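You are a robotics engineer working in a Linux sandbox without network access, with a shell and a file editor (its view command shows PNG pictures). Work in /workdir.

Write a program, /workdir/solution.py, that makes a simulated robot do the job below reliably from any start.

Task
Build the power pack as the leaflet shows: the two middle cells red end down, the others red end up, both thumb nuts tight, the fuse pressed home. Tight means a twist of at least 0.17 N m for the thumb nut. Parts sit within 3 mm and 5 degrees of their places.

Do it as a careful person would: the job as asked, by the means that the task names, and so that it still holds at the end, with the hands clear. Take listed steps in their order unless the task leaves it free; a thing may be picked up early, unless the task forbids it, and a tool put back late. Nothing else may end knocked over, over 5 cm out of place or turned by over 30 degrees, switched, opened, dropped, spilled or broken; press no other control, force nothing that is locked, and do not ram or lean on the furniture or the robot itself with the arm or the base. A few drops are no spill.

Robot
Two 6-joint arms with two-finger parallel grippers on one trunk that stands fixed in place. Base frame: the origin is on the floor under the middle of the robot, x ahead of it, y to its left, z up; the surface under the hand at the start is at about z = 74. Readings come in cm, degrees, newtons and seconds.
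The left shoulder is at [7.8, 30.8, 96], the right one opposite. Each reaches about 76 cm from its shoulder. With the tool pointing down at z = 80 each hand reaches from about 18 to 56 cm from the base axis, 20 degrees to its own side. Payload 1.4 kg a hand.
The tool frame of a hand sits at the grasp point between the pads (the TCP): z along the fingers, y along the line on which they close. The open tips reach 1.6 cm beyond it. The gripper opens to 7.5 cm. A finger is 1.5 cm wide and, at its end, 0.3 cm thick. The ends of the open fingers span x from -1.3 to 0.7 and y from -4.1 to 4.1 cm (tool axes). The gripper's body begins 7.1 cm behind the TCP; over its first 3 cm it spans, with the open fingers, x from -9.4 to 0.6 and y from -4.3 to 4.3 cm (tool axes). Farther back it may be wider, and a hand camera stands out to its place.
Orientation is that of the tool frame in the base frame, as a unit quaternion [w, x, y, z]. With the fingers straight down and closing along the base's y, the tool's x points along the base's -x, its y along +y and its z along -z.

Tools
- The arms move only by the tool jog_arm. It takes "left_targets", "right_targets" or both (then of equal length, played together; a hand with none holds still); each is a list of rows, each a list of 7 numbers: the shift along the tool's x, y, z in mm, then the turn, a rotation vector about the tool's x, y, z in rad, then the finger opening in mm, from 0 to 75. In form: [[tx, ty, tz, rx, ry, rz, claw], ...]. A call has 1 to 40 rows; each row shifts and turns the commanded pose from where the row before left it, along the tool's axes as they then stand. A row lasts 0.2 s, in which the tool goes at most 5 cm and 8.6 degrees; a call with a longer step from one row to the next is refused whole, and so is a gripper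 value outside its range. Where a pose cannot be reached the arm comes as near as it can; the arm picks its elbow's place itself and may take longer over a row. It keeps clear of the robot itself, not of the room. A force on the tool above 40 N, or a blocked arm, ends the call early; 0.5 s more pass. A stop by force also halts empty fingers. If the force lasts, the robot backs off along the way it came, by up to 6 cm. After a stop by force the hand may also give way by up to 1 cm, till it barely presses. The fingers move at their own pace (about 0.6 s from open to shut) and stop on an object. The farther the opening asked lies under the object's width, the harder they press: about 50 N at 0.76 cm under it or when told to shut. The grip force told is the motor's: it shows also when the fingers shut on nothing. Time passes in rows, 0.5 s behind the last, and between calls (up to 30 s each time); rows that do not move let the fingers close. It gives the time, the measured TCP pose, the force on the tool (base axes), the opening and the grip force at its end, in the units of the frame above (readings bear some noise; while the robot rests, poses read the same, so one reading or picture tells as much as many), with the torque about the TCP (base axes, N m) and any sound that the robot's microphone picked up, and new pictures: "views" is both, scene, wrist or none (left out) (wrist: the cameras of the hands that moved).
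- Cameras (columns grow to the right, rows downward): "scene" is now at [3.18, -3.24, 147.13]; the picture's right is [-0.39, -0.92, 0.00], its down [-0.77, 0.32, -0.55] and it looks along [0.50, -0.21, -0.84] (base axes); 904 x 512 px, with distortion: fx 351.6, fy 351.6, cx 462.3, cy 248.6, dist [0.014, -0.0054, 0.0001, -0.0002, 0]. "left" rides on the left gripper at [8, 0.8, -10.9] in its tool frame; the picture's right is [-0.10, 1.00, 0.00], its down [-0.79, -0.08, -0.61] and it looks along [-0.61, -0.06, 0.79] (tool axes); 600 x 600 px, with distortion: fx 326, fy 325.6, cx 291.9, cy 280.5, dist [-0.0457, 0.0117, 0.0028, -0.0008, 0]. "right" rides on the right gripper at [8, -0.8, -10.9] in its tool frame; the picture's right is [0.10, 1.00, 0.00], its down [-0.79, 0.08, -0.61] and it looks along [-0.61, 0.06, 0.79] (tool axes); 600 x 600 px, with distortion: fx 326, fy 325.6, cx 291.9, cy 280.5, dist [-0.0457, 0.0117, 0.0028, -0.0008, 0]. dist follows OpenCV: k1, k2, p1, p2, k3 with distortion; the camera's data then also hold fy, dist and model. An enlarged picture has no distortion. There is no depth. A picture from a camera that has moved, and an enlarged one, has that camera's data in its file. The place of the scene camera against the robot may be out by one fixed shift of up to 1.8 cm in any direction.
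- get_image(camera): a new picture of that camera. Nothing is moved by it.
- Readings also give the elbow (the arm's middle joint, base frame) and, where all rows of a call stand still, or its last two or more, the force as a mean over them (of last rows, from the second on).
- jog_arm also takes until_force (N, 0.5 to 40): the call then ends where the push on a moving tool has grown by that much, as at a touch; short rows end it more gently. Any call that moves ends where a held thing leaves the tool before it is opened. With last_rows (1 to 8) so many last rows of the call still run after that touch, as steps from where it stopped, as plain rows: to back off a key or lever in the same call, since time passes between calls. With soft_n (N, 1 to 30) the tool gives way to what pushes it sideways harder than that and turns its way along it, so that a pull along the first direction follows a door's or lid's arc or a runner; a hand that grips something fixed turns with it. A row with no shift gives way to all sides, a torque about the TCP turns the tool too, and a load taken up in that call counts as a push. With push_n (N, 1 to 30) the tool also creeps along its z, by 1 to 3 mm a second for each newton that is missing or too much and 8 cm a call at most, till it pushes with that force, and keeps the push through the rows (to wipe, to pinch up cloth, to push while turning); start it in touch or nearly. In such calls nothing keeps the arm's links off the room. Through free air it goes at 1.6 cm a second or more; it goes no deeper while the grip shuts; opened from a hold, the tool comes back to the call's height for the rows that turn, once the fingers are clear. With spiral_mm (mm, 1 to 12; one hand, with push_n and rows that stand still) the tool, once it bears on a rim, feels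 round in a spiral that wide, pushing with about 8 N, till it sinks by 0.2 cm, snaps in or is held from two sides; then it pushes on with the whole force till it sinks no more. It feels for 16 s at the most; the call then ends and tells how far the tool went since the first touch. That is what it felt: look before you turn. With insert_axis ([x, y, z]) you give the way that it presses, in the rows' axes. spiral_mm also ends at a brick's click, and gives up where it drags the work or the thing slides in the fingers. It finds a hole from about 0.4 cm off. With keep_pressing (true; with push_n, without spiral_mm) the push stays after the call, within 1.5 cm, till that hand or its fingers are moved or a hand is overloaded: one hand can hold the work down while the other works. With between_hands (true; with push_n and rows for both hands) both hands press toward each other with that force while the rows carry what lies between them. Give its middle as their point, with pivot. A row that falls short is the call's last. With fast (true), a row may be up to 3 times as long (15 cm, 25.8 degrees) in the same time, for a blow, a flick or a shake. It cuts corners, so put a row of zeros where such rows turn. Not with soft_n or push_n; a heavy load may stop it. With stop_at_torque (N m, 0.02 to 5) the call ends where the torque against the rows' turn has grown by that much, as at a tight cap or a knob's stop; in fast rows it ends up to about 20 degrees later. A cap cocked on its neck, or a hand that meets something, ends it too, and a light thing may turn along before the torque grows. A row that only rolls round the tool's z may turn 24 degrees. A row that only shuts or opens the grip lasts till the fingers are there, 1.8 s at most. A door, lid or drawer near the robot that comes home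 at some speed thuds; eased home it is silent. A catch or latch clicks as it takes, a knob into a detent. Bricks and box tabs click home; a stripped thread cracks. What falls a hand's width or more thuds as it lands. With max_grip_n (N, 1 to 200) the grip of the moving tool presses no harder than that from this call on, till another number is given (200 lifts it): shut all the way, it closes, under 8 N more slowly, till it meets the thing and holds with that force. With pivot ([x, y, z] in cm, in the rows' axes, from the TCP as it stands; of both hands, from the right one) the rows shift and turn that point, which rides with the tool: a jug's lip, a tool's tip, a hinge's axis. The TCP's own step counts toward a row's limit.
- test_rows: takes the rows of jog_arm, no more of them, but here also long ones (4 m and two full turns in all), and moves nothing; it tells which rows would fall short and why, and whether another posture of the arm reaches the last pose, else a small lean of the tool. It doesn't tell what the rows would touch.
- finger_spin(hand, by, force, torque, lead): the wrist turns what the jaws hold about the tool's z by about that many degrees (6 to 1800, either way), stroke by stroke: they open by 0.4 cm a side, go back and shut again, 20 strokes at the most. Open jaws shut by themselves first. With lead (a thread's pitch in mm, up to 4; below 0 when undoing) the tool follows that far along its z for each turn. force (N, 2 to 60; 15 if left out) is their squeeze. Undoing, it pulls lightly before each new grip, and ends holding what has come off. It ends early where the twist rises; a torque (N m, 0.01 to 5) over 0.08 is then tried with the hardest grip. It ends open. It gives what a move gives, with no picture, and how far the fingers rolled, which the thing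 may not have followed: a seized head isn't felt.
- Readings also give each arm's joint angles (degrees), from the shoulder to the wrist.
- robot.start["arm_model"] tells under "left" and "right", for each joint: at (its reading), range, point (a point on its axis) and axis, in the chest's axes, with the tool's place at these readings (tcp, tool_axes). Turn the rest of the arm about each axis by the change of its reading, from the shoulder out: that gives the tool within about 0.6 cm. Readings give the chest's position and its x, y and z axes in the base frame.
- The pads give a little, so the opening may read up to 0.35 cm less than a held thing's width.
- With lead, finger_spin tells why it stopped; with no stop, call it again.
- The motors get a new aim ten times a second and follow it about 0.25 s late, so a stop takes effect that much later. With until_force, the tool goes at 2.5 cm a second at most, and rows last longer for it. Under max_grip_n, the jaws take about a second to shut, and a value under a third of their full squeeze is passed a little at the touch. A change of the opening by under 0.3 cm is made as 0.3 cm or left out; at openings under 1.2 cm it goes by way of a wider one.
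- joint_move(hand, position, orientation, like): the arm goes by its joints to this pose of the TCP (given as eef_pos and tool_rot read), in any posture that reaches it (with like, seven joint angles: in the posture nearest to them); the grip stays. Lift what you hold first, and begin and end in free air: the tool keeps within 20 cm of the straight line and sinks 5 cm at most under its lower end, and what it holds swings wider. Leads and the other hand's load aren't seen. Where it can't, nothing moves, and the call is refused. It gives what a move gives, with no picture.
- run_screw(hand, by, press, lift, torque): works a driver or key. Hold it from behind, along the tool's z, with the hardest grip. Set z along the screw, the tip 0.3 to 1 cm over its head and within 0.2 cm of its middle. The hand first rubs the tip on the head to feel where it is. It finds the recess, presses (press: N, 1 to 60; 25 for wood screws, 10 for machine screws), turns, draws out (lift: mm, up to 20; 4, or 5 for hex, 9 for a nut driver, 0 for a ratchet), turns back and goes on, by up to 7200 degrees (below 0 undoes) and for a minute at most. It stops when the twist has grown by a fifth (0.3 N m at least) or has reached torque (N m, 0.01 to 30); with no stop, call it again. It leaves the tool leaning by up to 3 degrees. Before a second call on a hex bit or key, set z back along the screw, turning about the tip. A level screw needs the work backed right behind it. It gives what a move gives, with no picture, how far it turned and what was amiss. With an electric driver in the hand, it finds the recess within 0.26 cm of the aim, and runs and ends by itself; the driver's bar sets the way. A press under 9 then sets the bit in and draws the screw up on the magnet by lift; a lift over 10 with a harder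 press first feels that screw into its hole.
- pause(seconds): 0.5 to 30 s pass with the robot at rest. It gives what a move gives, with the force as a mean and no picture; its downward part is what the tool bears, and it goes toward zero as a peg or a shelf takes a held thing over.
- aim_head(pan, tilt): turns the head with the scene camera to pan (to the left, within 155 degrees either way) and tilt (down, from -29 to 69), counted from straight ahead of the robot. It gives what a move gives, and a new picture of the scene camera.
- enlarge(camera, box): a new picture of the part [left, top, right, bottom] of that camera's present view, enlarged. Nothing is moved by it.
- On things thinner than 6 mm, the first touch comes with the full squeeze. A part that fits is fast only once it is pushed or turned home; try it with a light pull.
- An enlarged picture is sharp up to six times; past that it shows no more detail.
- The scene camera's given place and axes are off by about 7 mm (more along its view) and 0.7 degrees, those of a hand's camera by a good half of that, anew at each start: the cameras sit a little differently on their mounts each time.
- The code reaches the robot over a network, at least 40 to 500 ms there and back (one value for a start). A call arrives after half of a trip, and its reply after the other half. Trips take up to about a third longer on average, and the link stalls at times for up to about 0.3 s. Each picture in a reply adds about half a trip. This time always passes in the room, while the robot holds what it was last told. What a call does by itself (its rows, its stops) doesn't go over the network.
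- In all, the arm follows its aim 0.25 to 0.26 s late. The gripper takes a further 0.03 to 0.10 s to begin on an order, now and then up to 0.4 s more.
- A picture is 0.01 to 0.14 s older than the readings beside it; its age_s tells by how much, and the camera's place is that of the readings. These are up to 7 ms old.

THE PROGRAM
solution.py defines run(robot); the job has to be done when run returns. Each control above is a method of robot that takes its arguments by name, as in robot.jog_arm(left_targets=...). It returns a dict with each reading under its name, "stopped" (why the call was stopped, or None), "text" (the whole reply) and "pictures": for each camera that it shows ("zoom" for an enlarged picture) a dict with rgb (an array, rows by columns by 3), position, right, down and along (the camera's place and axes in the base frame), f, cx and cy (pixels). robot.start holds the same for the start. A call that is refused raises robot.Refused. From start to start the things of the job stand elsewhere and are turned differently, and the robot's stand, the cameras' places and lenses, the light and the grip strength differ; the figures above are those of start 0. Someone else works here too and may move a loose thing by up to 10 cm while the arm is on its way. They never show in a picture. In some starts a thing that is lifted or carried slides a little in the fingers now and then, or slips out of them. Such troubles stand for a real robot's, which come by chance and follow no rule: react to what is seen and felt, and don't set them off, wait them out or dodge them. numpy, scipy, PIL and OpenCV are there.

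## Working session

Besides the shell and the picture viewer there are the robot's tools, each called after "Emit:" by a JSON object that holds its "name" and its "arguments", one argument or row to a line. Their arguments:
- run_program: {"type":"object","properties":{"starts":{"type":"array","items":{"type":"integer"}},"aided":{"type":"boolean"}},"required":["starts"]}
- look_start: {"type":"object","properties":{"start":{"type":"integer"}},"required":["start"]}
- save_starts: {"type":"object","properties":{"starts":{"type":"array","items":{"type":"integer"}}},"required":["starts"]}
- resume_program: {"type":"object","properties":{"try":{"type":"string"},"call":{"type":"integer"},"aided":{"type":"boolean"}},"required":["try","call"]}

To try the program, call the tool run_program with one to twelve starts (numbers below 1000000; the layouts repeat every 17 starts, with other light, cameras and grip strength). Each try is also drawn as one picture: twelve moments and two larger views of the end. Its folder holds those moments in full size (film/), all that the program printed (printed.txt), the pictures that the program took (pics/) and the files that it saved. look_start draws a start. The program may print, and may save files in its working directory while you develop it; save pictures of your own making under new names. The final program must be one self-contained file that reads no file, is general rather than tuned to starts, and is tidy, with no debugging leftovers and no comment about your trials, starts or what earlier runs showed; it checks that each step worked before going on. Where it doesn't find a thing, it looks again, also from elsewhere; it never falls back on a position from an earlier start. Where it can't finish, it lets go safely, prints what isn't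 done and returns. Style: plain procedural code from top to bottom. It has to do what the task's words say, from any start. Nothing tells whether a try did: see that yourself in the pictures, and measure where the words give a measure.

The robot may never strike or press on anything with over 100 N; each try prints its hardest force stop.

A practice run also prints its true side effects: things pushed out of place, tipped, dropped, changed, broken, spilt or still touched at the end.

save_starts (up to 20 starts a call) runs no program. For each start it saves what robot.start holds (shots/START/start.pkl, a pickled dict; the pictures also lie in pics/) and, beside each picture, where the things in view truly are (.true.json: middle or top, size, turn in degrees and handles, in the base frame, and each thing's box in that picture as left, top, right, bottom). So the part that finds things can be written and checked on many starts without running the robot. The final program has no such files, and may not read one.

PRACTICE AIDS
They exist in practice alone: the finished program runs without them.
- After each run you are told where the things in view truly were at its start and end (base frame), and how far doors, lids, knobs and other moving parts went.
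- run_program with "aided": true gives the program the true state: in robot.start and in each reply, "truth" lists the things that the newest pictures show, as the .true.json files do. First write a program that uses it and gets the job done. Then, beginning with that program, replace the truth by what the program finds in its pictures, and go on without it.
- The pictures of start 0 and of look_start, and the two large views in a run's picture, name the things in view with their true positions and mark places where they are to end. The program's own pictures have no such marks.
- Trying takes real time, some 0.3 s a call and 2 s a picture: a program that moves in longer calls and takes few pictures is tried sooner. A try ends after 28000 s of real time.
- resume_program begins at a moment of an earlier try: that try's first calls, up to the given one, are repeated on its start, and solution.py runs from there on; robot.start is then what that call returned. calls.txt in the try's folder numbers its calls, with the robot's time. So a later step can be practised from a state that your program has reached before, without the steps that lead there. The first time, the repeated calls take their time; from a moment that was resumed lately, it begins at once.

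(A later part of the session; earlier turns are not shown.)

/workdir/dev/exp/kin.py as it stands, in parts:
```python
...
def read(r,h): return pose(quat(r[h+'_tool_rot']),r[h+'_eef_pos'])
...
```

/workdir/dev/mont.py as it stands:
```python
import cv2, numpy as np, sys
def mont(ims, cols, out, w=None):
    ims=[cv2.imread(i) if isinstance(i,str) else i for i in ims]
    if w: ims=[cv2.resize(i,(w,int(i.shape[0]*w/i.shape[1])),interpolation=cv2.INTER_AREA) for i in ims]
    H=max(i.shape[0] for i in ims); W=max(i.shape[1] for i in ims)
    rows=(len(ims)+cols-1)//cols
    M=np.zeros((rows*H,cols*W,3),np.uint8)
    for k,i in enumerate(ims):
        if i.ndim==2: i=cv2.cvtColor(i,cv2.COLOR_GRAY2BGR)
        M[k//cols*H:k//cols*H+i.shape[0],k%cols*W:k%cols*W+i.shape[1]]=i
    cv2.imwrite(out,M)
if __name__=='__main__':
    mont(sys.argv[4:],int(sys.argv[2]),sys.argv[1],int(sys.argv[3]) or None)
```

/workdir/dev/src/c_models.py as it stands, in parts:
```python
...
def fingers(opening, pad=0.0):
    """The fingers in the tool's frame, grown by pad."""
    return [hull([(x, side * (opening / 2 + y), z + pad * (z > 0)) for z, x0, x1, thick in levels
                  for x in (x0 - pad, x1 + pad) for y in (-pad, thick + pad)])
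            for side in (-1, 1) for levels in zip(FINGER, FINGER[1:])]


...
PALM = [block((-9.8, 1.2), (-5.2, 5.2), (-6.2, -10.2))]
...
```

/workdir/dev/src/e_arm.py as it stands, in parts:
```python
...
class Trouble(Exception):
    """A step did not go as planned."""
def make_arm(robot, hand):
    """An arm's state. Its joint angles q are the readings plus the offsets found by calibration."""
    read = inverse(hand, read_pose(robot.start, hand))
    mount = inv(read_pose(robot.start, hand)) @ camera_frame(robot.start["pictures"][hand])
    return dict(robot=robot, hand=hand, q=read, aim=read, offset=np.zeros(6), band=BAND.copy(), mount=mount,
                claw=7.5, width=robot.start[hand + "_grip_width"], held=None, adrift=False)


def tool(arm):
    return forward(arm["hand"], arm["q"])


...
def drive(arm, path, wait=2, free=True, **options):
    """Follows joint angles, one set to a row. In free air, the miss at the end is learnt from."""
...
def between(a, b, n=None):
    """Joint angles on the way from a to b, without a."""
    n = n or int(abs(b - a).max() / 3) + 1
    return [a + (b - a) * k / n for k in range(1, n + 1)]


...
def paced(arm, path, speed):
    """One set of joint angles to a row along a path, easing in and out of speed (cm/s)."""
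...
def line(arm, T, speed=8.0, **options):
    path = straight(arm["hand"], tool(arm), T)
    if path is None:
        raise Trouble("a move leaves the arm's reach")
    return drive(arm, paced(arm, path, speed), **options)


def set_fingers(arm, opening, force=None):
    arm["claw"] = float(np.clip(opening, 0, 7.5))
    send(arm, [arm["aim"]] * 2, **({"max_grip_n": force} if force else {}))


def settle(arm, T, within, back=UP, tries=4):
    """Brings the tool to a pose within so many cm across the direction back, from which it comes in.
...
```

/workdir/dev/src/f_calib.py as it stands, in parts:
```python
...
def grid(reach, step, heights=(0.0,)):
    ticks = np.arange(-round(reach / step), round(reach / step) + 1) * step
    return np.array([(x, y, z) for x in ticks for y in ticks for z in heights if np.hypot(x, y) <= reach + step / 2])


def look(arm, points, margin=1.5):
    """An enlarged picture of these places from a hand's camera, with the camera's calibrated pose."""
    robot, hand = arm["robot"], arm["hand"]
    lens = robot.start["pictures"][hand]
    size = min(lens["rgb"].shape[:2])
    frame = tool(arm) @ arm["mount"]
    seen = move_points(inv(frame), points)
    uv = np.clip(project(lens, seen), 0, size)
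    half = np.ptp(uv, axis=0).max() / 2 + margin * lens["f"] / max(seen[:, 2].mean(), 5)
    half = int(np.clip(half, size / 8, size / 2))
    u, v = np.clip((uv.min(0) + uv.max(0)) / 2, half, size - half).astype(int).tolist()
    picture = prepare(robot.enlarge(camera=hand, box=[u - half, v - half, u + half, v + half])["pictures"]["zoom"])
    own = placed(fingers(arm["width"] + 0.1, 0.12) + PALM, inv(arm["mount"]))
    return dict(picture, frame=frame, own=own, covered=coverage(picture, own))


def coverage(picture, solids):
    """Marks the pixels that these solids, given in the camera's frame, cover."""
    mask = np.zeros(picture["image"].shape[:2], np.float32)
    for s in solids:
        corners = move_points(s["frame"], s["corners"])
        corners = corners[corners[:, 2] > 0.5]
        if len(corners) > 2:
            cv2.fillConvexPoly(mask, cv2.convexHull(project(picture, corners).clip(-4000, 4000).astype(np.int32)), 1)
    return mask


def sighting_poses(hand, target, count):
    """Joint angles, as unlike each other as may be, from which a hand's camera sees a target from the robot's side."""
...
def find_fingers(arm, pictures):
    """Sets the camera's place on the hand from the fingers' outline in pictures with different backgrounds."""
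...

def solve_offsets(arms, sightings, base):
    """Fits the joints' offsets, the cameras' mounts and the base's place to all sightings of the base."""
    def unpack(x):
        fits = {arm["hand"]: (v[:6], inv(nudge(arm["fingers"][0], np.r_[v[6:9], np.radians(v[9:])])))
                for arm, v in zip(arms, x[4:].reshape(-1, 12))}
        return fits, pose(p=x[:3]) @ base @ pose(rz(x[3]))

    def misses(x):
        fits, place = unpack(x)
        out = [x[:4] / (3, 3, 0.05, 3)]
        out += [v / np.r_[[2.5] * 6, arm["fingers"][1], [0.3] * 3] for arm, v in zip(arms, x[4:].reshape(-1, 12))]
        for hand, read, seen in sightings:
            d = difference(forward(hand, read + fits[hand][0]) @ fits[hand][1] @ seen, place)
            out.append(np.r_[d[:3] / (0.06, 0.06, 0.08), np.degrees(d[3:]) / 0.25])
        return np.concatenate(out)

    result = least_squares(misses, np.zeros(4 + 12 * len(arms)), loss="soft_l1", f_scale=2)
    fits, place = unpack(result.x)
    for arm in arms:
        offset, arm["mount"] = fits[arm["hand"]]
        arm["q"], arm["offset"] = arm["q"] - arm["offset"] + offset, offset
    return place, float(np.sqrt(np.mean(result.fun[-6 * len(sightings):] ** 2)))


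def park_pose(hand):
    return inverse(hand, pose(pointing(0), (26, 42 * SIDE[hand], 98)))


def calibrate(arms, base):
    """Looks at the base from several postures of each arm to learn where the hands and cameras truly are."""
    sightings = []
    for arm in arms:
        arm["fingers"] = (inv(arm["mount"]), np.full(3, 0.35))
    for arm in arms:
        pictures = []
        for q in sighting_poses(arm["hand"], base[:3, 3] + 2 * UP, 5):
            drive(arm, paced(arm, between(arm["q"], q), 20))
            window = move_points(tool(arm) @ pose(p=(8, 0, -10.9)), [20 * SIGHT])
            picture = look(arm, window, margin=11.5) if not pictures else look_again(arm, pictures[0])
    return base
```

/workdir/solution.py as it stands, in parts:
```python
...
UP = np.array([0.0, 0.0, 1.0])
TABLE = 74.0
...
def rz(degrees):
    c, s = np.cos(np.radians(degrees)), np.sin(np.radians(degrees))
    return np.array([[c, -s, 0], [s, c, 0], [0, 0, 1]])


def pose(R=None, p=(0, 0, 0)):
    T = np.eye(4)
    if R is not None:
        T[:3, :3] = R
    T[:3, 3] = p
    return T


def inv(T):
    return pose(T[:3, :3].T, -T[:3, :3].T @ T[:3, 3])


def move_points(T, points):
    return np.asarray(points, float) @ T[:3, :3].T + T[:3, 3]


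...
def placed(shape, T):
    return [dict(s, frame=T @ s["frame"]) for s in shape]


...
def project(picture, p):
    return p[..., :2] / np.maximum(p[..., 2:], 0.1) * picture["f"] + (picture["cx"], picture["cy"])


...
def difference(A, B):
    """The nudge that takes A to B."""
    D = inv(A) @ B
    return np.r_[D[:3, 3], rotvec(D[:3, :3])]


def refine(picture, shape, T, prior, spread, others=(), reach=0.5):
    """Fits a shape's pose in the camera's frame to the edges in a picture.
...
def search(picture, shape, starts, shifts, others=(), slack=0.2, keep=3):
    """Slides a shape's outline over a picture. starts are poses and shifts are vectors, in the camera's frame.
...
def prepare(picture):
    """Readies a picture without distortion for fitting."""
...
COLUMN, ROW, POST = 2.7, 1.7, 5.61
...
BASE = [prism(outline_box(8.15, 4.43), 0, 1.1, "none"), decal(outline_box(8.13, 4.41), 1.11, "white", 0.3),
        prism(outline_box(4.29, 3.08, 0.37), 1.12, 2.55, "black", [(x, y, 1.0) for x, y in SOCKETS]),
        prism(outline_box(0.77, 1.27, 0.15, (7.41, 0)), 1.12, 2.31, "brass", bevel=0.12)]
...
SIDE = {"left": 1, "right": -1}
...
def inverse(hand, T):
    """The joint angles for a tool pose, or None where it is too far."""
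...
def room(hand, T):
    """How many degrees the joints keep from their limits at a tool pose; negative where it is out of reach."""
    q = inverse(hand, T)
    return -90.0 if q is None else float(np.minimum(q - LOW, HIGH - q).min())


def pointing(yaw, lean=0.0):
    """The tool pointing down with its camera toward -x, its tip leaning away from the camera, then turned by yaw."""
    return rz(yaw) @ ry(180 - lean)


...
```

```bash
cd /workdir/dev; python3 - <<'E'
s=open('src/f_calib.py').read()
a=s.index('def look(arm'); b=s.index('def coverage')
s=s[:a]+'''def hand_picture(arm, u, v, half):
    """A square from a hand's camera, enlarged, with the camera's calibrated pose and the fingers that are in the way."""
    size = min(arm["robot"].start["pictures"][arm["hand"]]["rgb"].shape[:2])
    half = int(np.clip(half, size / 8, size / 2))
    u, v = np.clip((u, v), half, size - half).astype(int).tolist()
    reply = arm["robot"].enlarge(camera=arm["hand"], box=[u - half, v - half, u + half, v + half])
    picture = prepare(reply["pictures"]["zoom"])
    own = placed(hand_outline(round(arm["width"], 1)), inv(arm["mount"]))
    return dict(picture, frame=tool(arm) @ arm["mount"], own=own, covered=coverage(picture, own))


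@functools.lru_cache(200)
def hand_outline(opening):
    return fingers(opening + 0.1, 0.1) + PALM


def look(arm, points, margin=1.5):
    """A picture from a hand's camera that takes in these places."""
    lens = arm["robot"].start["pictures"][arm["hand"]]
    seen = move_points(inv(tool(arm) @ arm["mount"]), points)
    uv = np.clip(project(lens, seen), 0, lens["rgb"].shape[0])
    half = np.ptp(uv, axis=0).max() / 2 + margin * lens["f"] / max(seen[:, 2].mean(), 5)
    return hand_picture(arm, *(uv.min(0) + uv.max(0)) / 2, half)


'''+s[b:s.index('def calibrate')]+'''def calibrate(arms, base):
    """Looks at the base from several postures of each arm to learn where the hands and cameras truly are."""
    sightings = []
    for arm in arms:
        arm["fingers"] = (inv(arm["mount"]), np.full(3, 0.35))
    for arm in arms:
        lens, pictures, before = arm["robot"].start["pictures"][arm["hand"]], [], len(sightings)
        for q in sighting_poses(arm["hand"], base[:3, 3] + 2 * UP, 5):
            drive(arm, paced(arm, between(arm["q"], q), 20))
            picture = hand_picture(arm, lens["cx"], lens["cy"] - 0.2 * lens["f"], 0.58 * lens["f"])
            pictures.append(picture)
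            view = inv(picture["frame"])
            starts = [view @ base @ pose(rz(turn)) for turn in (-6, 0, 6)]
            fits = []
            for _, T in search(picture, BASE, starts, grid(5, 0.3, (-2, 0, 2)), slack=0.3, keep=2):
                for reach in (1.0, 0.3):
                    T, score, _ = refine(picture, BASE, T, T, (2, 2, 2, 4, 4, 4), picture["own"], reach)
                fits.append((score, T))
            score, T = max(fits, key=lambda fit: fit[0])
            if score > 0.6:
                sightings.append((arm["hand"], arm["q"] - arm["offset"], T))
                base, _ = solve_offsets(arms, sightings, base)
        if len(sightings) < before + 3:
            raise Trouble("the %s hand's camera does not see the base" % arm["hand"])
        find_fingers(arm, pictures)
        drive(arm, paced(arm, between(arm["q"], park_pose(arm["hand"])), 20))
    return solve_offsets(arms, sightings, base)
'''
s=s.replace('''def solve_offsets(arms, sightings, base):
    """Fits the joints' offsets, the cameras' mounts and the base's place to all sightings of the base."""
''','''def solve_offsets(arms, sightings, base):
    """Fits the joints' offsets, the cameras' mounts and the base's place to all sightings of the base."""
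    base = pose(base[:3, :3], (*base[:2, 3], TABLE))

''')
open('src/f_calib.py','w').write(s)
E
cat > exp/common.py <<'E'

import pickle,time
np.set_printoptions(precision=2,suppress=True,linewidth=200)
def truth(r,name):
    t=r['truth']; t=t['things'] if isinstance(t,dict) else t
    return [x for x in t if x['name']==name]
def tpose(t): return pose(rz(t['yaw']),(*t['centre'][:2],t['foot_top_z'][0]))
def goto(arm,T,speed=20): return drive(arm,paced(arm,between(arm['q'],inverse(arm['hand'],T)),speed))
def boot(robot):
    arms=[make_arm(robot,h) for h in ('right','left')]
    for a in arms: drive(a,paced(a,between(a['q'],park_pose(a['hand'])),20))
    return arms
def cal(robot,arms):
    B0=tpose(truth(robot.start,'pack base')[0])
    B,rms=calibrate(arms,pose(p=(1,-1,0))@B0@pose(rz(2)))
    d=difference(B0,B); print('base err',d[:3],np.degrees(d[5]).round(2),'rms',round(rms,2),'t',arms[1]['reply']['time_s'])
    for a in arms: print(a['offset'],a['mount'][:3,3],a['band'],a['fingers'][1][0])
    return B
E
cat > exp/e7.py <<'E'
def run(robot):
    arms=boot(robot); B=cal(robot,arms); R,L=arms
    # touch the table
    set_fingers(R,0)
    P=pose(pointing(0),(33,-22,78)); goto(R,pose(p=(0,0,10))@P); line(R,P); print(settle(R,P,.08),tool(R)[:3,3])
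    for z in (76.5,76,75.6,75.2,74.8,74.4,73.5,72.5):
        line(R,pose(p=(0,0,2))@P@pose(p=(0,0,2)))
        line(R,pose(P[:3,:3],(33,-22,z)),4,free=False)
        print(z,tool(R)[:3,3],R['reply']['right_force'],R['reply']['stopped'])
    line(R,pose(p=(0,0,14))@P)
    # move the base
    post=min((move_points(B,(x,0,4.6)) for x in (-POST,POST)),key=lambda p:p[1])
    yaw=np.degrees(np.arctan2(B[1,0],B[0,0]))
    for k in range(12):
        G=pose(pointing(yaw+30*k,42),post)@pose(p=(0,0,-.5))
        if room('right',G)>3 and k%2==0: print(k,room('right',G)); break
    set_fingers(R,3.5)
    pre=G@pose(p=(0,0,-4)); goto(R,pose(p=(-3,0,6))@pre); line(R,pre); line(R,G); print(settle(R,G,.15,back=-G[:3,2]))
    set_fingers(R,0,50); print(R['width'],robot.pause(seconds=1)['right_mean force'])
    robot.get_image(camera='right')
    line(R,pose(p=(0,0,2))@G,4); print(tool(R)[:3,3]-G[:3,3],robot.pause(seconds=1)['right_mean force']); robot.get_image(camera='right')
    line(R,pose(p=(-9,0,2))@G,6); line(R,pose(p=(-9,0,-.3))@G,3,free=False)
    set_fingers(R,3.5); line(R,tool(R)@pose(p=(0,0,-6)))
    robot.get_image(camera='right')
E
cat > build.sh <<'E'
#!/bin/bash
cd /workdir/dev
cat src/*.py ${1:+exp/common.py exp/$1.py} > /workdir/solution.py
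python3 -m py_compile /workdir/solution.py && wc -l /workdir/solution.py
E
./build.sh e7; python3 - <<'E'
import sys; sys.path.insert(0,'/workdir/dev')
from lib import *
for t in ((60,-2,76),(34,0,76),(50,-12,76)):
  for h in SIDE:
    t0=time.time();Q=sighting_poses(h,np.array(t,float),5); print(t,h,[q.round().astype(int).tolist() for q in Q],round(time.time()-t0,2))
E
```

```text
836 /workdir/solution.py
(60, -2, 76) left [[-50, 23, 97, 31, -25, -63], [-56, 47, 57, 65, -36, -47], [-31, 39, 59, 62, 0, 0], [-20, 13, 112, 19, 12, 41], [-6, 40, 70, 52, 34, 84]] 0.03
(60, -2, 76) right [[44, 53, 35, 78, 20, 92], [39, 9, 117, 18, 13, 42], [27, 33, 68, 59, 0, 0], [7, 19, 103, 30, -26, -64], [11, 53, 35, 78, -20, -92]] 0.02
(34, 0, 76) left [[-65, 29, 83, 69, -20, -93], [-47, -1, 121, 39, 0, 0], [-60, 40, 70, 75, -17, 15], [-56, 8, 107, 52, -12, 82], [-7, -16, 138, 40, 34, 84]] 0.02
(34, 0, 76) right [[65, 29, 83, 69, 20, 93], [47, -1, 121, 39, 0, 0], [60, 40, 70, 75, 17, -15], [56, 8, 107, 52, 12, -82], [7, -16, 138, 40, -34, -84]] 0.02
(50, -12, 76) left [[-60, 53, 35, 78, -20, -92], [-70, 36, 77, 50, -34, -85], [-55, 9, 117, 18, -13, -42], [-44, 33, 68, 59, 0, 0], [-23, 19, 103, 30, 26, 64]] 0.02
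(50, -12, 76) right [[56, 34, 78, 71, 35, 94], [22, 13, 106, 41, 0, 0], [34, 49, 55, 77, 18, -31], [-9, -5, 130, 32, -30, -74], [-11, 34, 78, 71, -35, -94]] 0.03
```

```bash
cd /workdir; ls; ls dev dev/src dev/exp; wc -l dev/src/*.py dev/exp/*.py
```

```text
__pycache__
dev
pics
runs
shots
solution.py
start0
dev:
a.png
an1.pkl
an1.py
an10.py
an10b.py
an2.pkl
an2.py
an3.py
an4.py
an5.py
an6.pkl
an6.py
an7.py
an8.py
an9.py
b.png
build.sh
dims.py
exp
layouts.py
lib.py
meas.py
mont.py
src

dev/exp:
common.py
e1.py
e2.py
e3.py
e4.py
e5.py
e6.py
e7.py
kin.py

dev/src:
a_math.py
b_vision.py
c_models.py
d_kin.py
e_arm.py
f_calib.py
   56 dev/src/a_math.py
  269 dev/src/b_vision.py
   75 dev/src/c_models.py
   67 dev/src/d_kin.py
  186 dev/src/e_arm.py
  141 dev/src/f_calib.py
   18 dev/exp/common.py
   20 dev/exp/e1.py
   31 dev/exp/e2.py
   42 dev/exp/e3.py
   36 dev/exp/e4.py
   29 dev/exp/e5.py
   35 dev/exp/e6.py
   24 dev/exp/e7.py
   60 dev/exp/kin.py
 1089 total
```

```bash
cd /workdir/dev; cat src/a_math.py src/b_vision.py src/c_models.py
```

```text
import functools
import itertools

import numpy as np
import cv2
from scipy.optimize import least_squares
from scipy.spatial import ConvexHull
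from scipy.spatial.transform import Rotation

UP = np.array([0.0, 0.0, 1.0])
TABLE = 74.0


# ----------------------------------------------------------------------------- poses (cm, degrees)

def rot(v):
    return cv2.Rodrigues(np.array(v, float).reshape(3, 1))[0]


def rotvec(R):
    return Rotation.from_matrix(R).as_rotvec()


def rx(degrees):
    c, s = np.cos(np.radians(degrees)), np.sin(np.radians(degrees))
    return np.array([[1, 0, 0], [0, c, -s], [0, s, c]])


def ry(degrees):
    c, s = np.cos(np.radians(degrees)), np.sin(np.radians(degrees))
    return np.array([[c, 0, s], [0, 1, 0], [-s, 0, c]])


def rz(degrees):
    c, s = np.cos(np.radians(degrees)), np.sin(np.radians(degrees))
    return np.array([[c, -s, 0], [s, c, 0], [0, 0, 1]])


def pose(R=None, p=(0, 0, 0)):
    T = np.eye(4)
    if R is not None:
        T[:3, :3] = R
    T[:3, 3] = p
    return T


def inv(T):
    return pose(T[:3, :3].T, -T[:3, :3].T @ T[:3, 3])


def move_points(T, points):
    return np.asarray(points, float) @ T[:3, :3].T + T[:3, 3]


def unit(v):
    return v / np.maximum(np.linalg.norm(v, axis=-1, keepdims=True), 1e-9)


# ----------------------------------------------------------------------------- shapes

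def outline_box(hx, hy, r=0.0, at=(0, 0)):
    """Corners of a rectangle with rounded corners, counter-clockwise."""
    points = []
    for k, (sx, sy) in enumerate(((1, 1), (-1, 1), (-1, -1), (1, -1))):
        for a in np.linspace(0, np.pi / 2, 5 if r else 1) + k * np.pi / 2:
            points.append((at[0] + sx * (hx - r) + r * np.cos(a), at[1] + sy * (hy - r) + r * np.sin(a)))
    return np.array(points)


def outline_disc(r, at=(0, 0), n=28, phase=0.0):
    a = phase + np.arange(n) * 2 * np.pi / n
    return np.c_[np.cos(a), np.sin(a)] * r * (1.004 if n > 12 else 1) + at


def prism(outline, z0, z1, colour, holes=(), bevel=0.0, step=0.2):
    """An upright convex solid with round through holes: its planes and sample points on its edges."""
    side = np.roll(outline, -1, 0) - outline
    length = np.linalg.norm(side, axis=1)
    along = np.c_[side / length[:, None], np.zeros(len(side))]
    normal = np.c_[along[:, 1], -along[:, 0], along[:, 2]]
    planes = np.r_[np.c_[normal, (normal[:, :2] * outline).sum(1)], [(0, 0, 1, z1), (0, 0, -1, -z0)]]
    edges = []
    for k in range(len(outline)):
        n = max(1, round(length[k] / step))
        for t in (np.arange(n) + 0.5) / n:
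            for z, cap in ((z0, -UP), (z1, UP)):
                point = np.r_[outline[k] + t * side[k], z] - bevel * (normal[k] + cap)
                edges.append(np.r_[point, along[k], normal[k], cap, bevel])
        n = round((z1 - z0) / step)
        for t in (np.arange(n) + 0.5) / max(n, 1):
            edges.append(np.r_[outline[k], z0 + t * (z1 - z0), UP, normal[k], normal[k - 1], 0])
    for x, y, r in holes:
        for a in np.arange(0, 2 * np.pi, 2 * np.pi / max(12, round(2 * np.pi * r / step))):
            out = np.array([np.cos(a), np.sin(a), 0])
            edges.append(np.r_[np.r_[x, y, z1] + r * out, np.cross(UP, out), UP, -UP - 1e-3 * out, 0])
    middle = np.r_[outline.mean(0), (z0 + z1) / 2]
    corners = np.r_[np.c_[outline, np.full(len(outline), z0)], np.c_[outline, np.full(len(outline), z1)]]
    return dict(planes=planes, edges=np.array(edges), colour=colour, holes=holes, z=(z0, z1), frame=np.eye(4),
                corners=corners, middle=middle, radius=np.linalg.norm(corners - middle, axis=1).max())


def hull(corners, colour="none", step=0.6):
    """A convex solid by its corners. Without a colour it only hides things and takes up room."""
    corners = np.array(corners, float)
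    mesh = ConvexHull(corners)
    edges = []
    for face, others in enumerate(mesh.neighbors):
        for k, other in enumerate(others):
            n1, n2 = mesh.equations[[face, other], :3]
            a, b = corners[sorted(np.delete(mesh.simplices[face], k))]
            n = round(np.linalg.norm(b - a) / step) if face < other and n1 @ n2 < 0.9999 else 0
            edges += [np.r_[a + (b - a) * (i + 0.5) / n, unit(b - a), n1, n2, 0] for i in range(n)]
    planes = np.unique(mesh.equations.round(6), axis=0) * (1, 1, 1, -1)
    middle = corners.mean(0)
    return dict(planes=planes, edges=np.reshape(edges, (-1, 13)), colour=colour, holes=(), frame=np.eye(4),
                corners=corners, middle=middle, radius=np.linalg.norm(corners - middle, axis=1).max())


def placed(shape, T):
    return [dict(s, frame=T @ s["frame"]) for s in shape]


def cast(shape, rays):
    """For unit rays from the origin: the distance to the first solid that each meets, and its index."""
    near, which = np.full(len(rays), np.inf), np.full(len(rays), -1)
    for k, s in enumerate(shape):
        back = inv(s["frame"])
        eye, d = back[:3, 3], rays @ back[:3, :3].T
        to = s["middle"] - eye
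        ids = np.flatnonzero(to @ to - (d @ to) ** 2 < s["radius"] ** 2)
        if not len(ids):
            continue
        d = d[ids]
        slope = d @ s["planes"][:, :3].T
        t = (s["planes"][:, 3] - s["planes"][:, :3] @ eye) / np.where(abs(slope) < 1e-9, 1e-9, slope)
        t_in, t_out = np.where(slope < 0, t, -np.inf).max(1), np.where(slope >= 0, t, np.inf).min(1)
        hit = (t_in < t_out) & (t_in > 0)
        for x, y, r in s["holes"]:
            a, b = (eye[:2] + d[:, :2] * u[:, None] - (x, y) for u in (t_in, t_out))
            inside = np.hypot(*a.T) < r
            hit &= ~(inside & (np.hypot(*b.T) < r))
            t_in = np.where(inside, t_out - 1e-3, t_in)
        hit &= t_in < near[ids]
        near[ids[hit]], which[ids[hit]] = t_in[hit], k
    return near, which


def contour(shape, T, others=()):
    """The visible outline of a shape at pose T in the camera's frame, among other solids in that frame.

    Gives points and outward directions in the shape's frame, and the colour on either side."""
    own = placed(shape, T)
    points, outward, owner = [], [], []
    for k, s in enumerate(own):
        e, R = s["edges"], s["frame"][:3, :3]
        if not len(e) or s["colour"] == "none":
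            continue
        p = move_points(s["frame"], e[:, :3])
        n1, n2 = e[:, 6:9] @ R.T, e[:, 9:12] @ R.T
        keep = (n1 * p).sum(1) * (n2 * p).sum(1) < 0
        out = unit(np.cross(e[keep, 3:6] @ R.T, p[keep]))
        out *= np.sign((out * (n1 + n2)[keep]).sum(1))[:, None]
        points.append(p[keep] + out * e[keep, 12:13])
        outward.append(out)
        owner.append(np.full(keep.sum(), k))
    p, out, owner = np.concatenate(points), np.concatenate(outward), np.concatenate(owner)
    scene = own + list(others)
    colours = np.array([COLOURS.index(s["colour"]) for s in scene] + [0])
    depth = np.linalg.norm(p, axis=1)
    _, inner = cast(scene, unit(p - 0.05 * out))
    beyond, outer = cast(scene, unit(p + 0.1 * out))
    keep = (inner == owner) & (beyond > depth - 0.3) & (p[:, 2] > 1)
    rim = outer == owner
    keep &= np.where(rim, colours[owner] != COLOURS.index("black"), colours[outer] != colours[owner])
    behind = np.where(rim, 0, colours[outer])
    return move_points(inv(T), p[keep]), out[keep] @ T[:3, :3], colours[owner][keep], behind[keep]


# ----------------------------------------------------------------------------- pictures

COLOURS = ["none", "black", "white", "grey", "red", "orange", "brass", "green", "blue", "wood"]
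HUES = {"red": (2, 15, 0.26), "orange": (33, 15, 0.2), "brass": (62, 24, 0.12), "green": (148, 35, 0.13),
        "blue": (-122, 35, 0.12), "wood": (46, 22, 0.08)}


def likeness(rgb):
    """How much each pixel looks like each of COLOURS, from 0 to 1. Greys are told apart by contrast alone."""
    total = rgb.sum(-1) + 20
    u, v = (rgb[..., 0] - rgb[..., 1]) / total, (rgb[..., 1] - rgb[..., 2]) / total
    strength, hue = np.hypot(u, v), np.degrees(np.arctan2(v, u))
    plain = np.clip((0.2 - strength) / 0.1, 0, 1)
    maps = [np.ones_like(total), np.clip((330 - total) / 120, 0, 1) * np.maximum(plain, total < 90), plain, plain]
    for name in COLOURS[4:]:
        middle, width, full = HUES[name]
        off = abs((hue - middle + 180) % 360 - 180)
        maps.append(np.clip(2 - off / width * 1.3, 0, 1) * np.clip(1.5 * strength / full - 0.5, 0, 1))
    brass = COLOURS.index("brass")
    maps[brass] = np.maximum(maps[brass], np.clip((rgb[..., :2].min(-1) - 215) / 25, 0, 1))
    return np.stack(maps, -1).astype(np.float32)


def project(picture, p):
    return p[..., :2] / np.maximum(p[..., 2:], 0.1) * picture["f"] + (picture["cx"], picture["cy"])


def sample(image, uv):
    """Bilinear samples of an image at an array of pixel places of shape (rows, columns, 2)."""
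    return cv2.remap(image, uv.astype(np.float32), None, cv2.INTER_LINEAR, borderMode=cv2.BORDER_REPLICATE)


def step_match(inside, outside, colour, behind):
    """How well pairs of colours across an edge agree with the expected ones, from 0 to 1."""
    a, b = likeness(inside), likeness(outside)
    pick = lambda maps, c: np.take_along_axis(maps, np.broadcast_to(c[..., None], maps.shape[:-1] + (1,)), -1)[..., 0]
    brighter = np.log((inside.sum(-1) + 20) / (outside.sum(-1) + 20))
    change = np.linalg.norm(inside - outside, axis=-1) / (inside.sum(-1) + outside.sum(-1) + 40)
    contrast = np.select([colour == 1, colour == 2, colour == 3],
                         [-brighter / 0.45, brighter / 0.18, change / 0.06], 1.3 * (1 - pick(b, colour)))
    contrast = np.where((colour <= 3) & (behind > 3), np.maximum(contrast, pick(b, behind) - pick(a, behind)), contrast)
    return pick(a, colour) * np.clip(contrast, 0, 1) * np.where(behind > 3, 0.4 + 0.6 * pick(b, behind), 1)


def edge_candidates(picture, uv, normal, colour, behind, reach):
    """Along each normal: the offsets in pixels of the three steps that fit best, and their merits."""
    gap = picture["gap"]
    s = np.arange(-reach - gap - 1, reach + gap + 2)
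    profile = sample(picture["image"], uv[:, None] + s[None, :, None] * normal[:, None])
    slope = np.linalg.norm(profile[:, 2:] - profile[:, :-2], axis=-1)[:, gap - 1:len(s) - gap - 1]
    before, here, after = slope[:, :-2], slope[:, 1:-1], slope[:, 2:]
    inside, outside = profile[:, 1:-2 * gap - 1], profile[:, 2 * gap + 1:-1]
    merit = step_match(inside, outside, colour[:, None], behind[:, None])
    merit *= (here >= before) & (here > after)
    merit *= np.clip(here / (0.25 * np.linalg.norm(inside - outside, axis=-1) + 4), 0, 1) ** 2
    offset = s[gap + 1:-gap - 1] + 0.5 * (after - before) / np.maximum(2 * here - before - after, 1e-3)
    best = np.argsort(-merit, 1)[:, :3]
    return np.take_along_axis(offset, best, 1), np.take_along_axis(merit, best, 1)


def in_picture(picture, uv, margin=3):
    h, w = picture["image"].shape[:2]
    return (uv[..., 0] > margin) & (uv[..., 1] > margin) & (uv[..., 0] < w - margin) & (uv[..., 1] < h - margin)


def nudge(T, d):
    return T @ pose(rot(d[3:]), d[:3])


def difference(A, B):
    """The nudge that takes A to B."""
    D = inv(A) @ B
    return np.r_[D[:3, 3], rotvec(D[:3, :3])]


def refine(picture, shape, T, prior, spread, others=(), reach=0.5):
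    """Fits a shape's pose in the camera's frame to the edges in a picture.

    The pose is expected at prior, give or take spread (cm and degrees, in the shape's own axes).
    Gives the pose, the share of the outline that was found, and the number of outline points."""
    stiffness = np.diag(1 / np.r_[spread[:3], np.radians(spread[3:])] ** 2)
    scale = picture["f"] / np.linalg.norm(T[:3, 3])
    fine = max(0.8, 0.025 * scale)
    for span in (max(reach * scale, 4), max(0.4 * reach * scale, 4), 3 * fine + 1):
        points, out, colour, behind = contour(shape, T, others)
        p = move_points(T, points)
        uv = project(picture, p)
        keep = in_picture(picture, uv)
        if keep.sum() < 12:
            return T, 0.0, int(keep.sum())
        points, uv = points[keep], uv[keep]
        normal = unit(project(picture, p[keep] + 0.01 * out[keep] @ T[:3, :3].T) - uv)
        offset, merit = edge_candidates(picture, uv, normal, colour[keep], behind[keep], int(np.ceil(span)))
        for sigma in np.geomspace(max(span / 2, fine), max(span / 6, fine), 6):
            p = move_points(T, points)
            miss = offset - ((project(picture, p) - uv) * normal).sum(1)[:, None]
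            weight = merit * np.exp(-0.5 * (miss / sigma) ** 2)
            found = weight.max(1)
            weight /= weight.sum(1, keepdims=True) + 0.15
            g = picture["f"] / p[:, 2:] * np.c_[normal, -(normal * p[:, :2]).sum(1) / p[:, 2]] @ T[:3, :3]
            J = np.c_[g, np.cross(points, g)]
            trust = 0.5 / sigma ** 2
            H = trust * J.T @ (J * weight.sum(1)[:, None]) + stiffness
            T = nudge(T, np.linalg.solve(H, trust * J.T @ (weight * miss).sum(1) + stiffness @ difference(T, prior)))
    return T, float(np.minimum(found / 0.5, 1).mean()), len(points)


def search(picture, shape, starts, shifts, others=(), slack=0.2, keep=3):
    """Slides a shape's outline over a picture. starts are poses and shifts are vectors, in the camera's frame.

    Gives the best few poses that differ from each other, each with its score."""
    blur = 0.35 * slack * picture["f"] / np.linalg.norm(starts[0][:3, 3])
    image = cv2.GaussianBlur(picture["image"], (0, 0), max(blur, 0.5))
    results = []
    for T in starts:
        points, out, colour, behind = contour(shape, T, [s for s in others if s["colour"] != "none"])
        if len(points) < 12:
            continue
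        ids = np.linspace(0, len(points) - 1, min(len(points), 110)).astype(int)
        p, out = move_points(T, points[ids]), out[ids] @ T[:3, :3].T
        inner, outer = (project(picture, shifts[:, None] + p + side * slack * out) for side in (-1, 1))
        match = step_match(sample(image, inner), sample(image, outer), colour[ids][None], behind[ids][None])
        seen = in_picture(picture, inner)
        if "covered" in picture:
            seen &= sample(picture["covered"], inner) < 0.5
        score = (match * seen).sum(1) / np.maximum(seen.sum(1), 0.6 * len(ids))
        results += [(float(score[k]), pose(p=shifts[k]) @ T) for k in np.argsort(-score)[:keep * 4]]
    best = []
    for score, T in sorted(results, key=lambda r: -r[0]):
        apart = [difference(T, B) for _, B in best]
        if len(best) < keep and all(np.linalg.norm(d[:3]) > 4 * slack or np.linalg.norm(d[3:]) > 0.3 for d in apart):
            best.append((score, T))
    return best


def camera_frame(picture):
    return pose(rot(rotvec(np.array([picture["right"], picture["down"], picture["along"]]).T)), picture["position"])


def prepare(picture):
    """Readies a picture without distortion for fitting."""
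    rgb = picture["rgb"].astype(np.float32)
    small = rgb[::6, ::6].reshape(-1, 3)
    grey = small[(np.ptp(small, axis=1) < 0.25 * small.max(1)) & (small.min(1) > 60) & (small.max(1) < 235)]
    cast_of = np.median(grey / grey.mean(1, keepdims=True), 0) if len(grey) > 200 else np.ones(3)
    return dict(image=cv2.GaussianBlur(rgb / cast_of.astype(np.float32), (0, 0), 0.8), gap=3,
                frame=camera_frame(picture), f=picture["f"], cx=picture["cx"], cy=picture["cy"])


# ----------------------------------------------------------------------------- the parts
# Each part's frame sits in the middle of its underside, with z up and x along the pack.

COLUMN, ROW, POST = 2.7, 1.7, 5.61
SOCKETS = [(i * COLUMN, j * ROW) for i in (0, -1, 1) for j in (1, -1)]
POSTS = [(-POST, 0), (POST, 0)]


def decal(outline, z, colour, step=0.2):
    return prism(outline, z, z + 0.01, colour, step=step)


BASE = [prism(outline_box(8.15, 4.43), 0, 1.1, "none"), decal(outline_box(8.13, 4.41), 1.11, "white", 0.3),
        prism(outline_box(4.29, 3.08, 0.37), 1.12, 2.55, "black", [(x, y, 1.0) for x, y in SOCKETS]),
        prism(outline_box(0.77, 1.27, 0.15, (7.41, 0)), 1.12, 2.31, "brass", bevel=0.12)]
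BASE += [decal(outline_disc(0.62, at), 1.2, "white") for at in SOCKETS]
BASE += [prism(outline_disc(0.647, at, 6, np.pi / 6), 1.12, 6.25, "brass") for at in POSTS]
BASE += [prism(outline_disc(0.29, at, 16), 6.25, 9.9, "grey", bevel=0.08) for at in POSTS]
BASE += [decal(outline_box(*arm, at=(x, -3.8)), 1.12, "red") for x in (-COLUMN, COLUMN)
         for arm in ((0.415, 0.108), (0.108, 0.415))]
CELL = [prism(outline_disc(0.9), 0, 5.4, "green", bevel=0.05), prism(outline_disc(0.9), 5.4, 6.5, "red", bevel=0.05),
        decal(outline_disc(0.4), 6.5, "grey")]
FRAME = [prism(outline_box(6.6, 2.95, 0.5), 0, 0.8, "white",
               [(x, y, 0.98) for x, y in SOCKETS] + [(x, y, 0.37) for x, y in POSTS])]
WIDE = [prism(outline_box(2.6, 2.95, 0.6), 0, 1.2, "blue", bevel=0.05), decal(outline_box(1.95, 2.25), 1.2, "orange")]
NARROW = [prism(outline_box(1.25, 2.95, 0.6), 0, 1.2, "red", bevel=0.05), decal(outline_box(0.58, 2.25), 1.2, "orange")]
BOARD = [prism(outline_box(6.6, 2.5), 1.3, 1.5, "green", [(x, y, 0.38) for x, y in POSTS]),
         prism(outline_box(1.78, 0.55), 1.5, 2.9, "black"),
         prism(outline_box(1.15, 0.48, at=(-2.4, -1.8)), 1.5, 2.1, "white")]
BOARD += [prism(outline_box(0.43, 0.38, at=(x, 1.75)), 1.5, 1.7, "black") for x in (-0.6, 0.6, 1.8, 3.0)]
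NUT = [prism(outline_disc(1.18), 0, 1.4, "brass", [(0, 0, 0.35)], step=0.15)]
FUSE = [prism(outline_box(1.45, 0.45, 0.1), 1.2, 3.3, "orange", bevel=0.08, step=0.15)]
FUSE += [prism(outline_box(0.45, 0.05, at=(x, 0)), 0, 1.2, "grey", step=0.15) for x in (-0.8, 0.8)]
HOLDER = [prism(outline_box(6.6, 4.6, 0.5), 0, 1.6, "white",
                [(x, y, 1.0) for x in (-4.6, 0, 4.6) for y in (-2.7, 2.7)], step=0.3)]
REST = [prism(outline_box(8.75, 3.5), 0, 0.5, "wood", step=0.4),
        prism(outline_box(0.48, 3.2, at=(-6.6, 0)), 0.5, 1.6, "wood", step=0.4),
        prism(outline_box(0.48, 3.2, at=(1.4, 0)), 0.5, 1.6, "wood", step=0.4),
        prism(outline_box(0.9, 1.8, at=(6.85, 0)), 0.5, 2.1, "wood", step=0.4)]


# ----------------------------------------------------------------------------- the hand

TIP = 1.5
FINGER = [(TIP, -0.45, 0.65, 0.27), (-1.2, -2.7, 0.68, 0.72), (-5.0, -6.0, 0.7, 2.6), (-7.1, -8.8, 0.7, 3.2)]


def block(xs, ys, zs):
    return hull([(x, y, z) for x in xs for y in ys for z in zs])


def fingers(opening, pad=0.0):
    """The fingers in the tool's frame, grown by pad."""
    return [hull([(x, side * (opening / 2 + y), z + pad * (z > 0)) for z, x0, x1, thick in levels
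                  for x in (x0 - pad, x1 + pad) for y in (-pad, thick + pad)])
            for side in (-1, 1) for levels in zip(FINGER, FINGER[1:])]


def fingertips():
    """The faces that make the outline of the wide open fingers, as the hand's camera sees it."""
    solids = []
    for side in (-1, 1):
        inner = ((0.65, 1.4), (-0.41, 1.4), (-1.61, 0.1), (-4.23, -3.9), (0.65, -3.9))
        solids.append(hull([(x, side * y, z) for x, z in inner for y in (3.765, 3.785)], "black", 0.08))
        for edge in (((1.4, 0.25), (-0.94, 0.67), (-3.9, 0.67)), ((0.06, 0.1), (-3.9, 1.88))):
            solids.append(hull([(x, side * (3.765 + y), z) for z, thick in edge for y in (0.01, thick)
                                for x in (0.62, 0.64)], "black", 0.08))
    return [dict(s, edges=s["edges"][s["edges"][:, 2] > -2.9]) for s in solids]


PALM = [block((-9.8, 1.2), (-5.2, 5.2), (-6.2, -10.2))]
WRIST = [block((6.3, 10), (-2.7, 2.7), (-9.2, -13.4)), block((-1, 8), (-1.5, 1.5), (-10, -14)),
         block((-8.4, -0.4), (-4, 4), (-10, -17)), block((-9.9, 1.1), (-5.5, 5.5), (-14, -28))]
```

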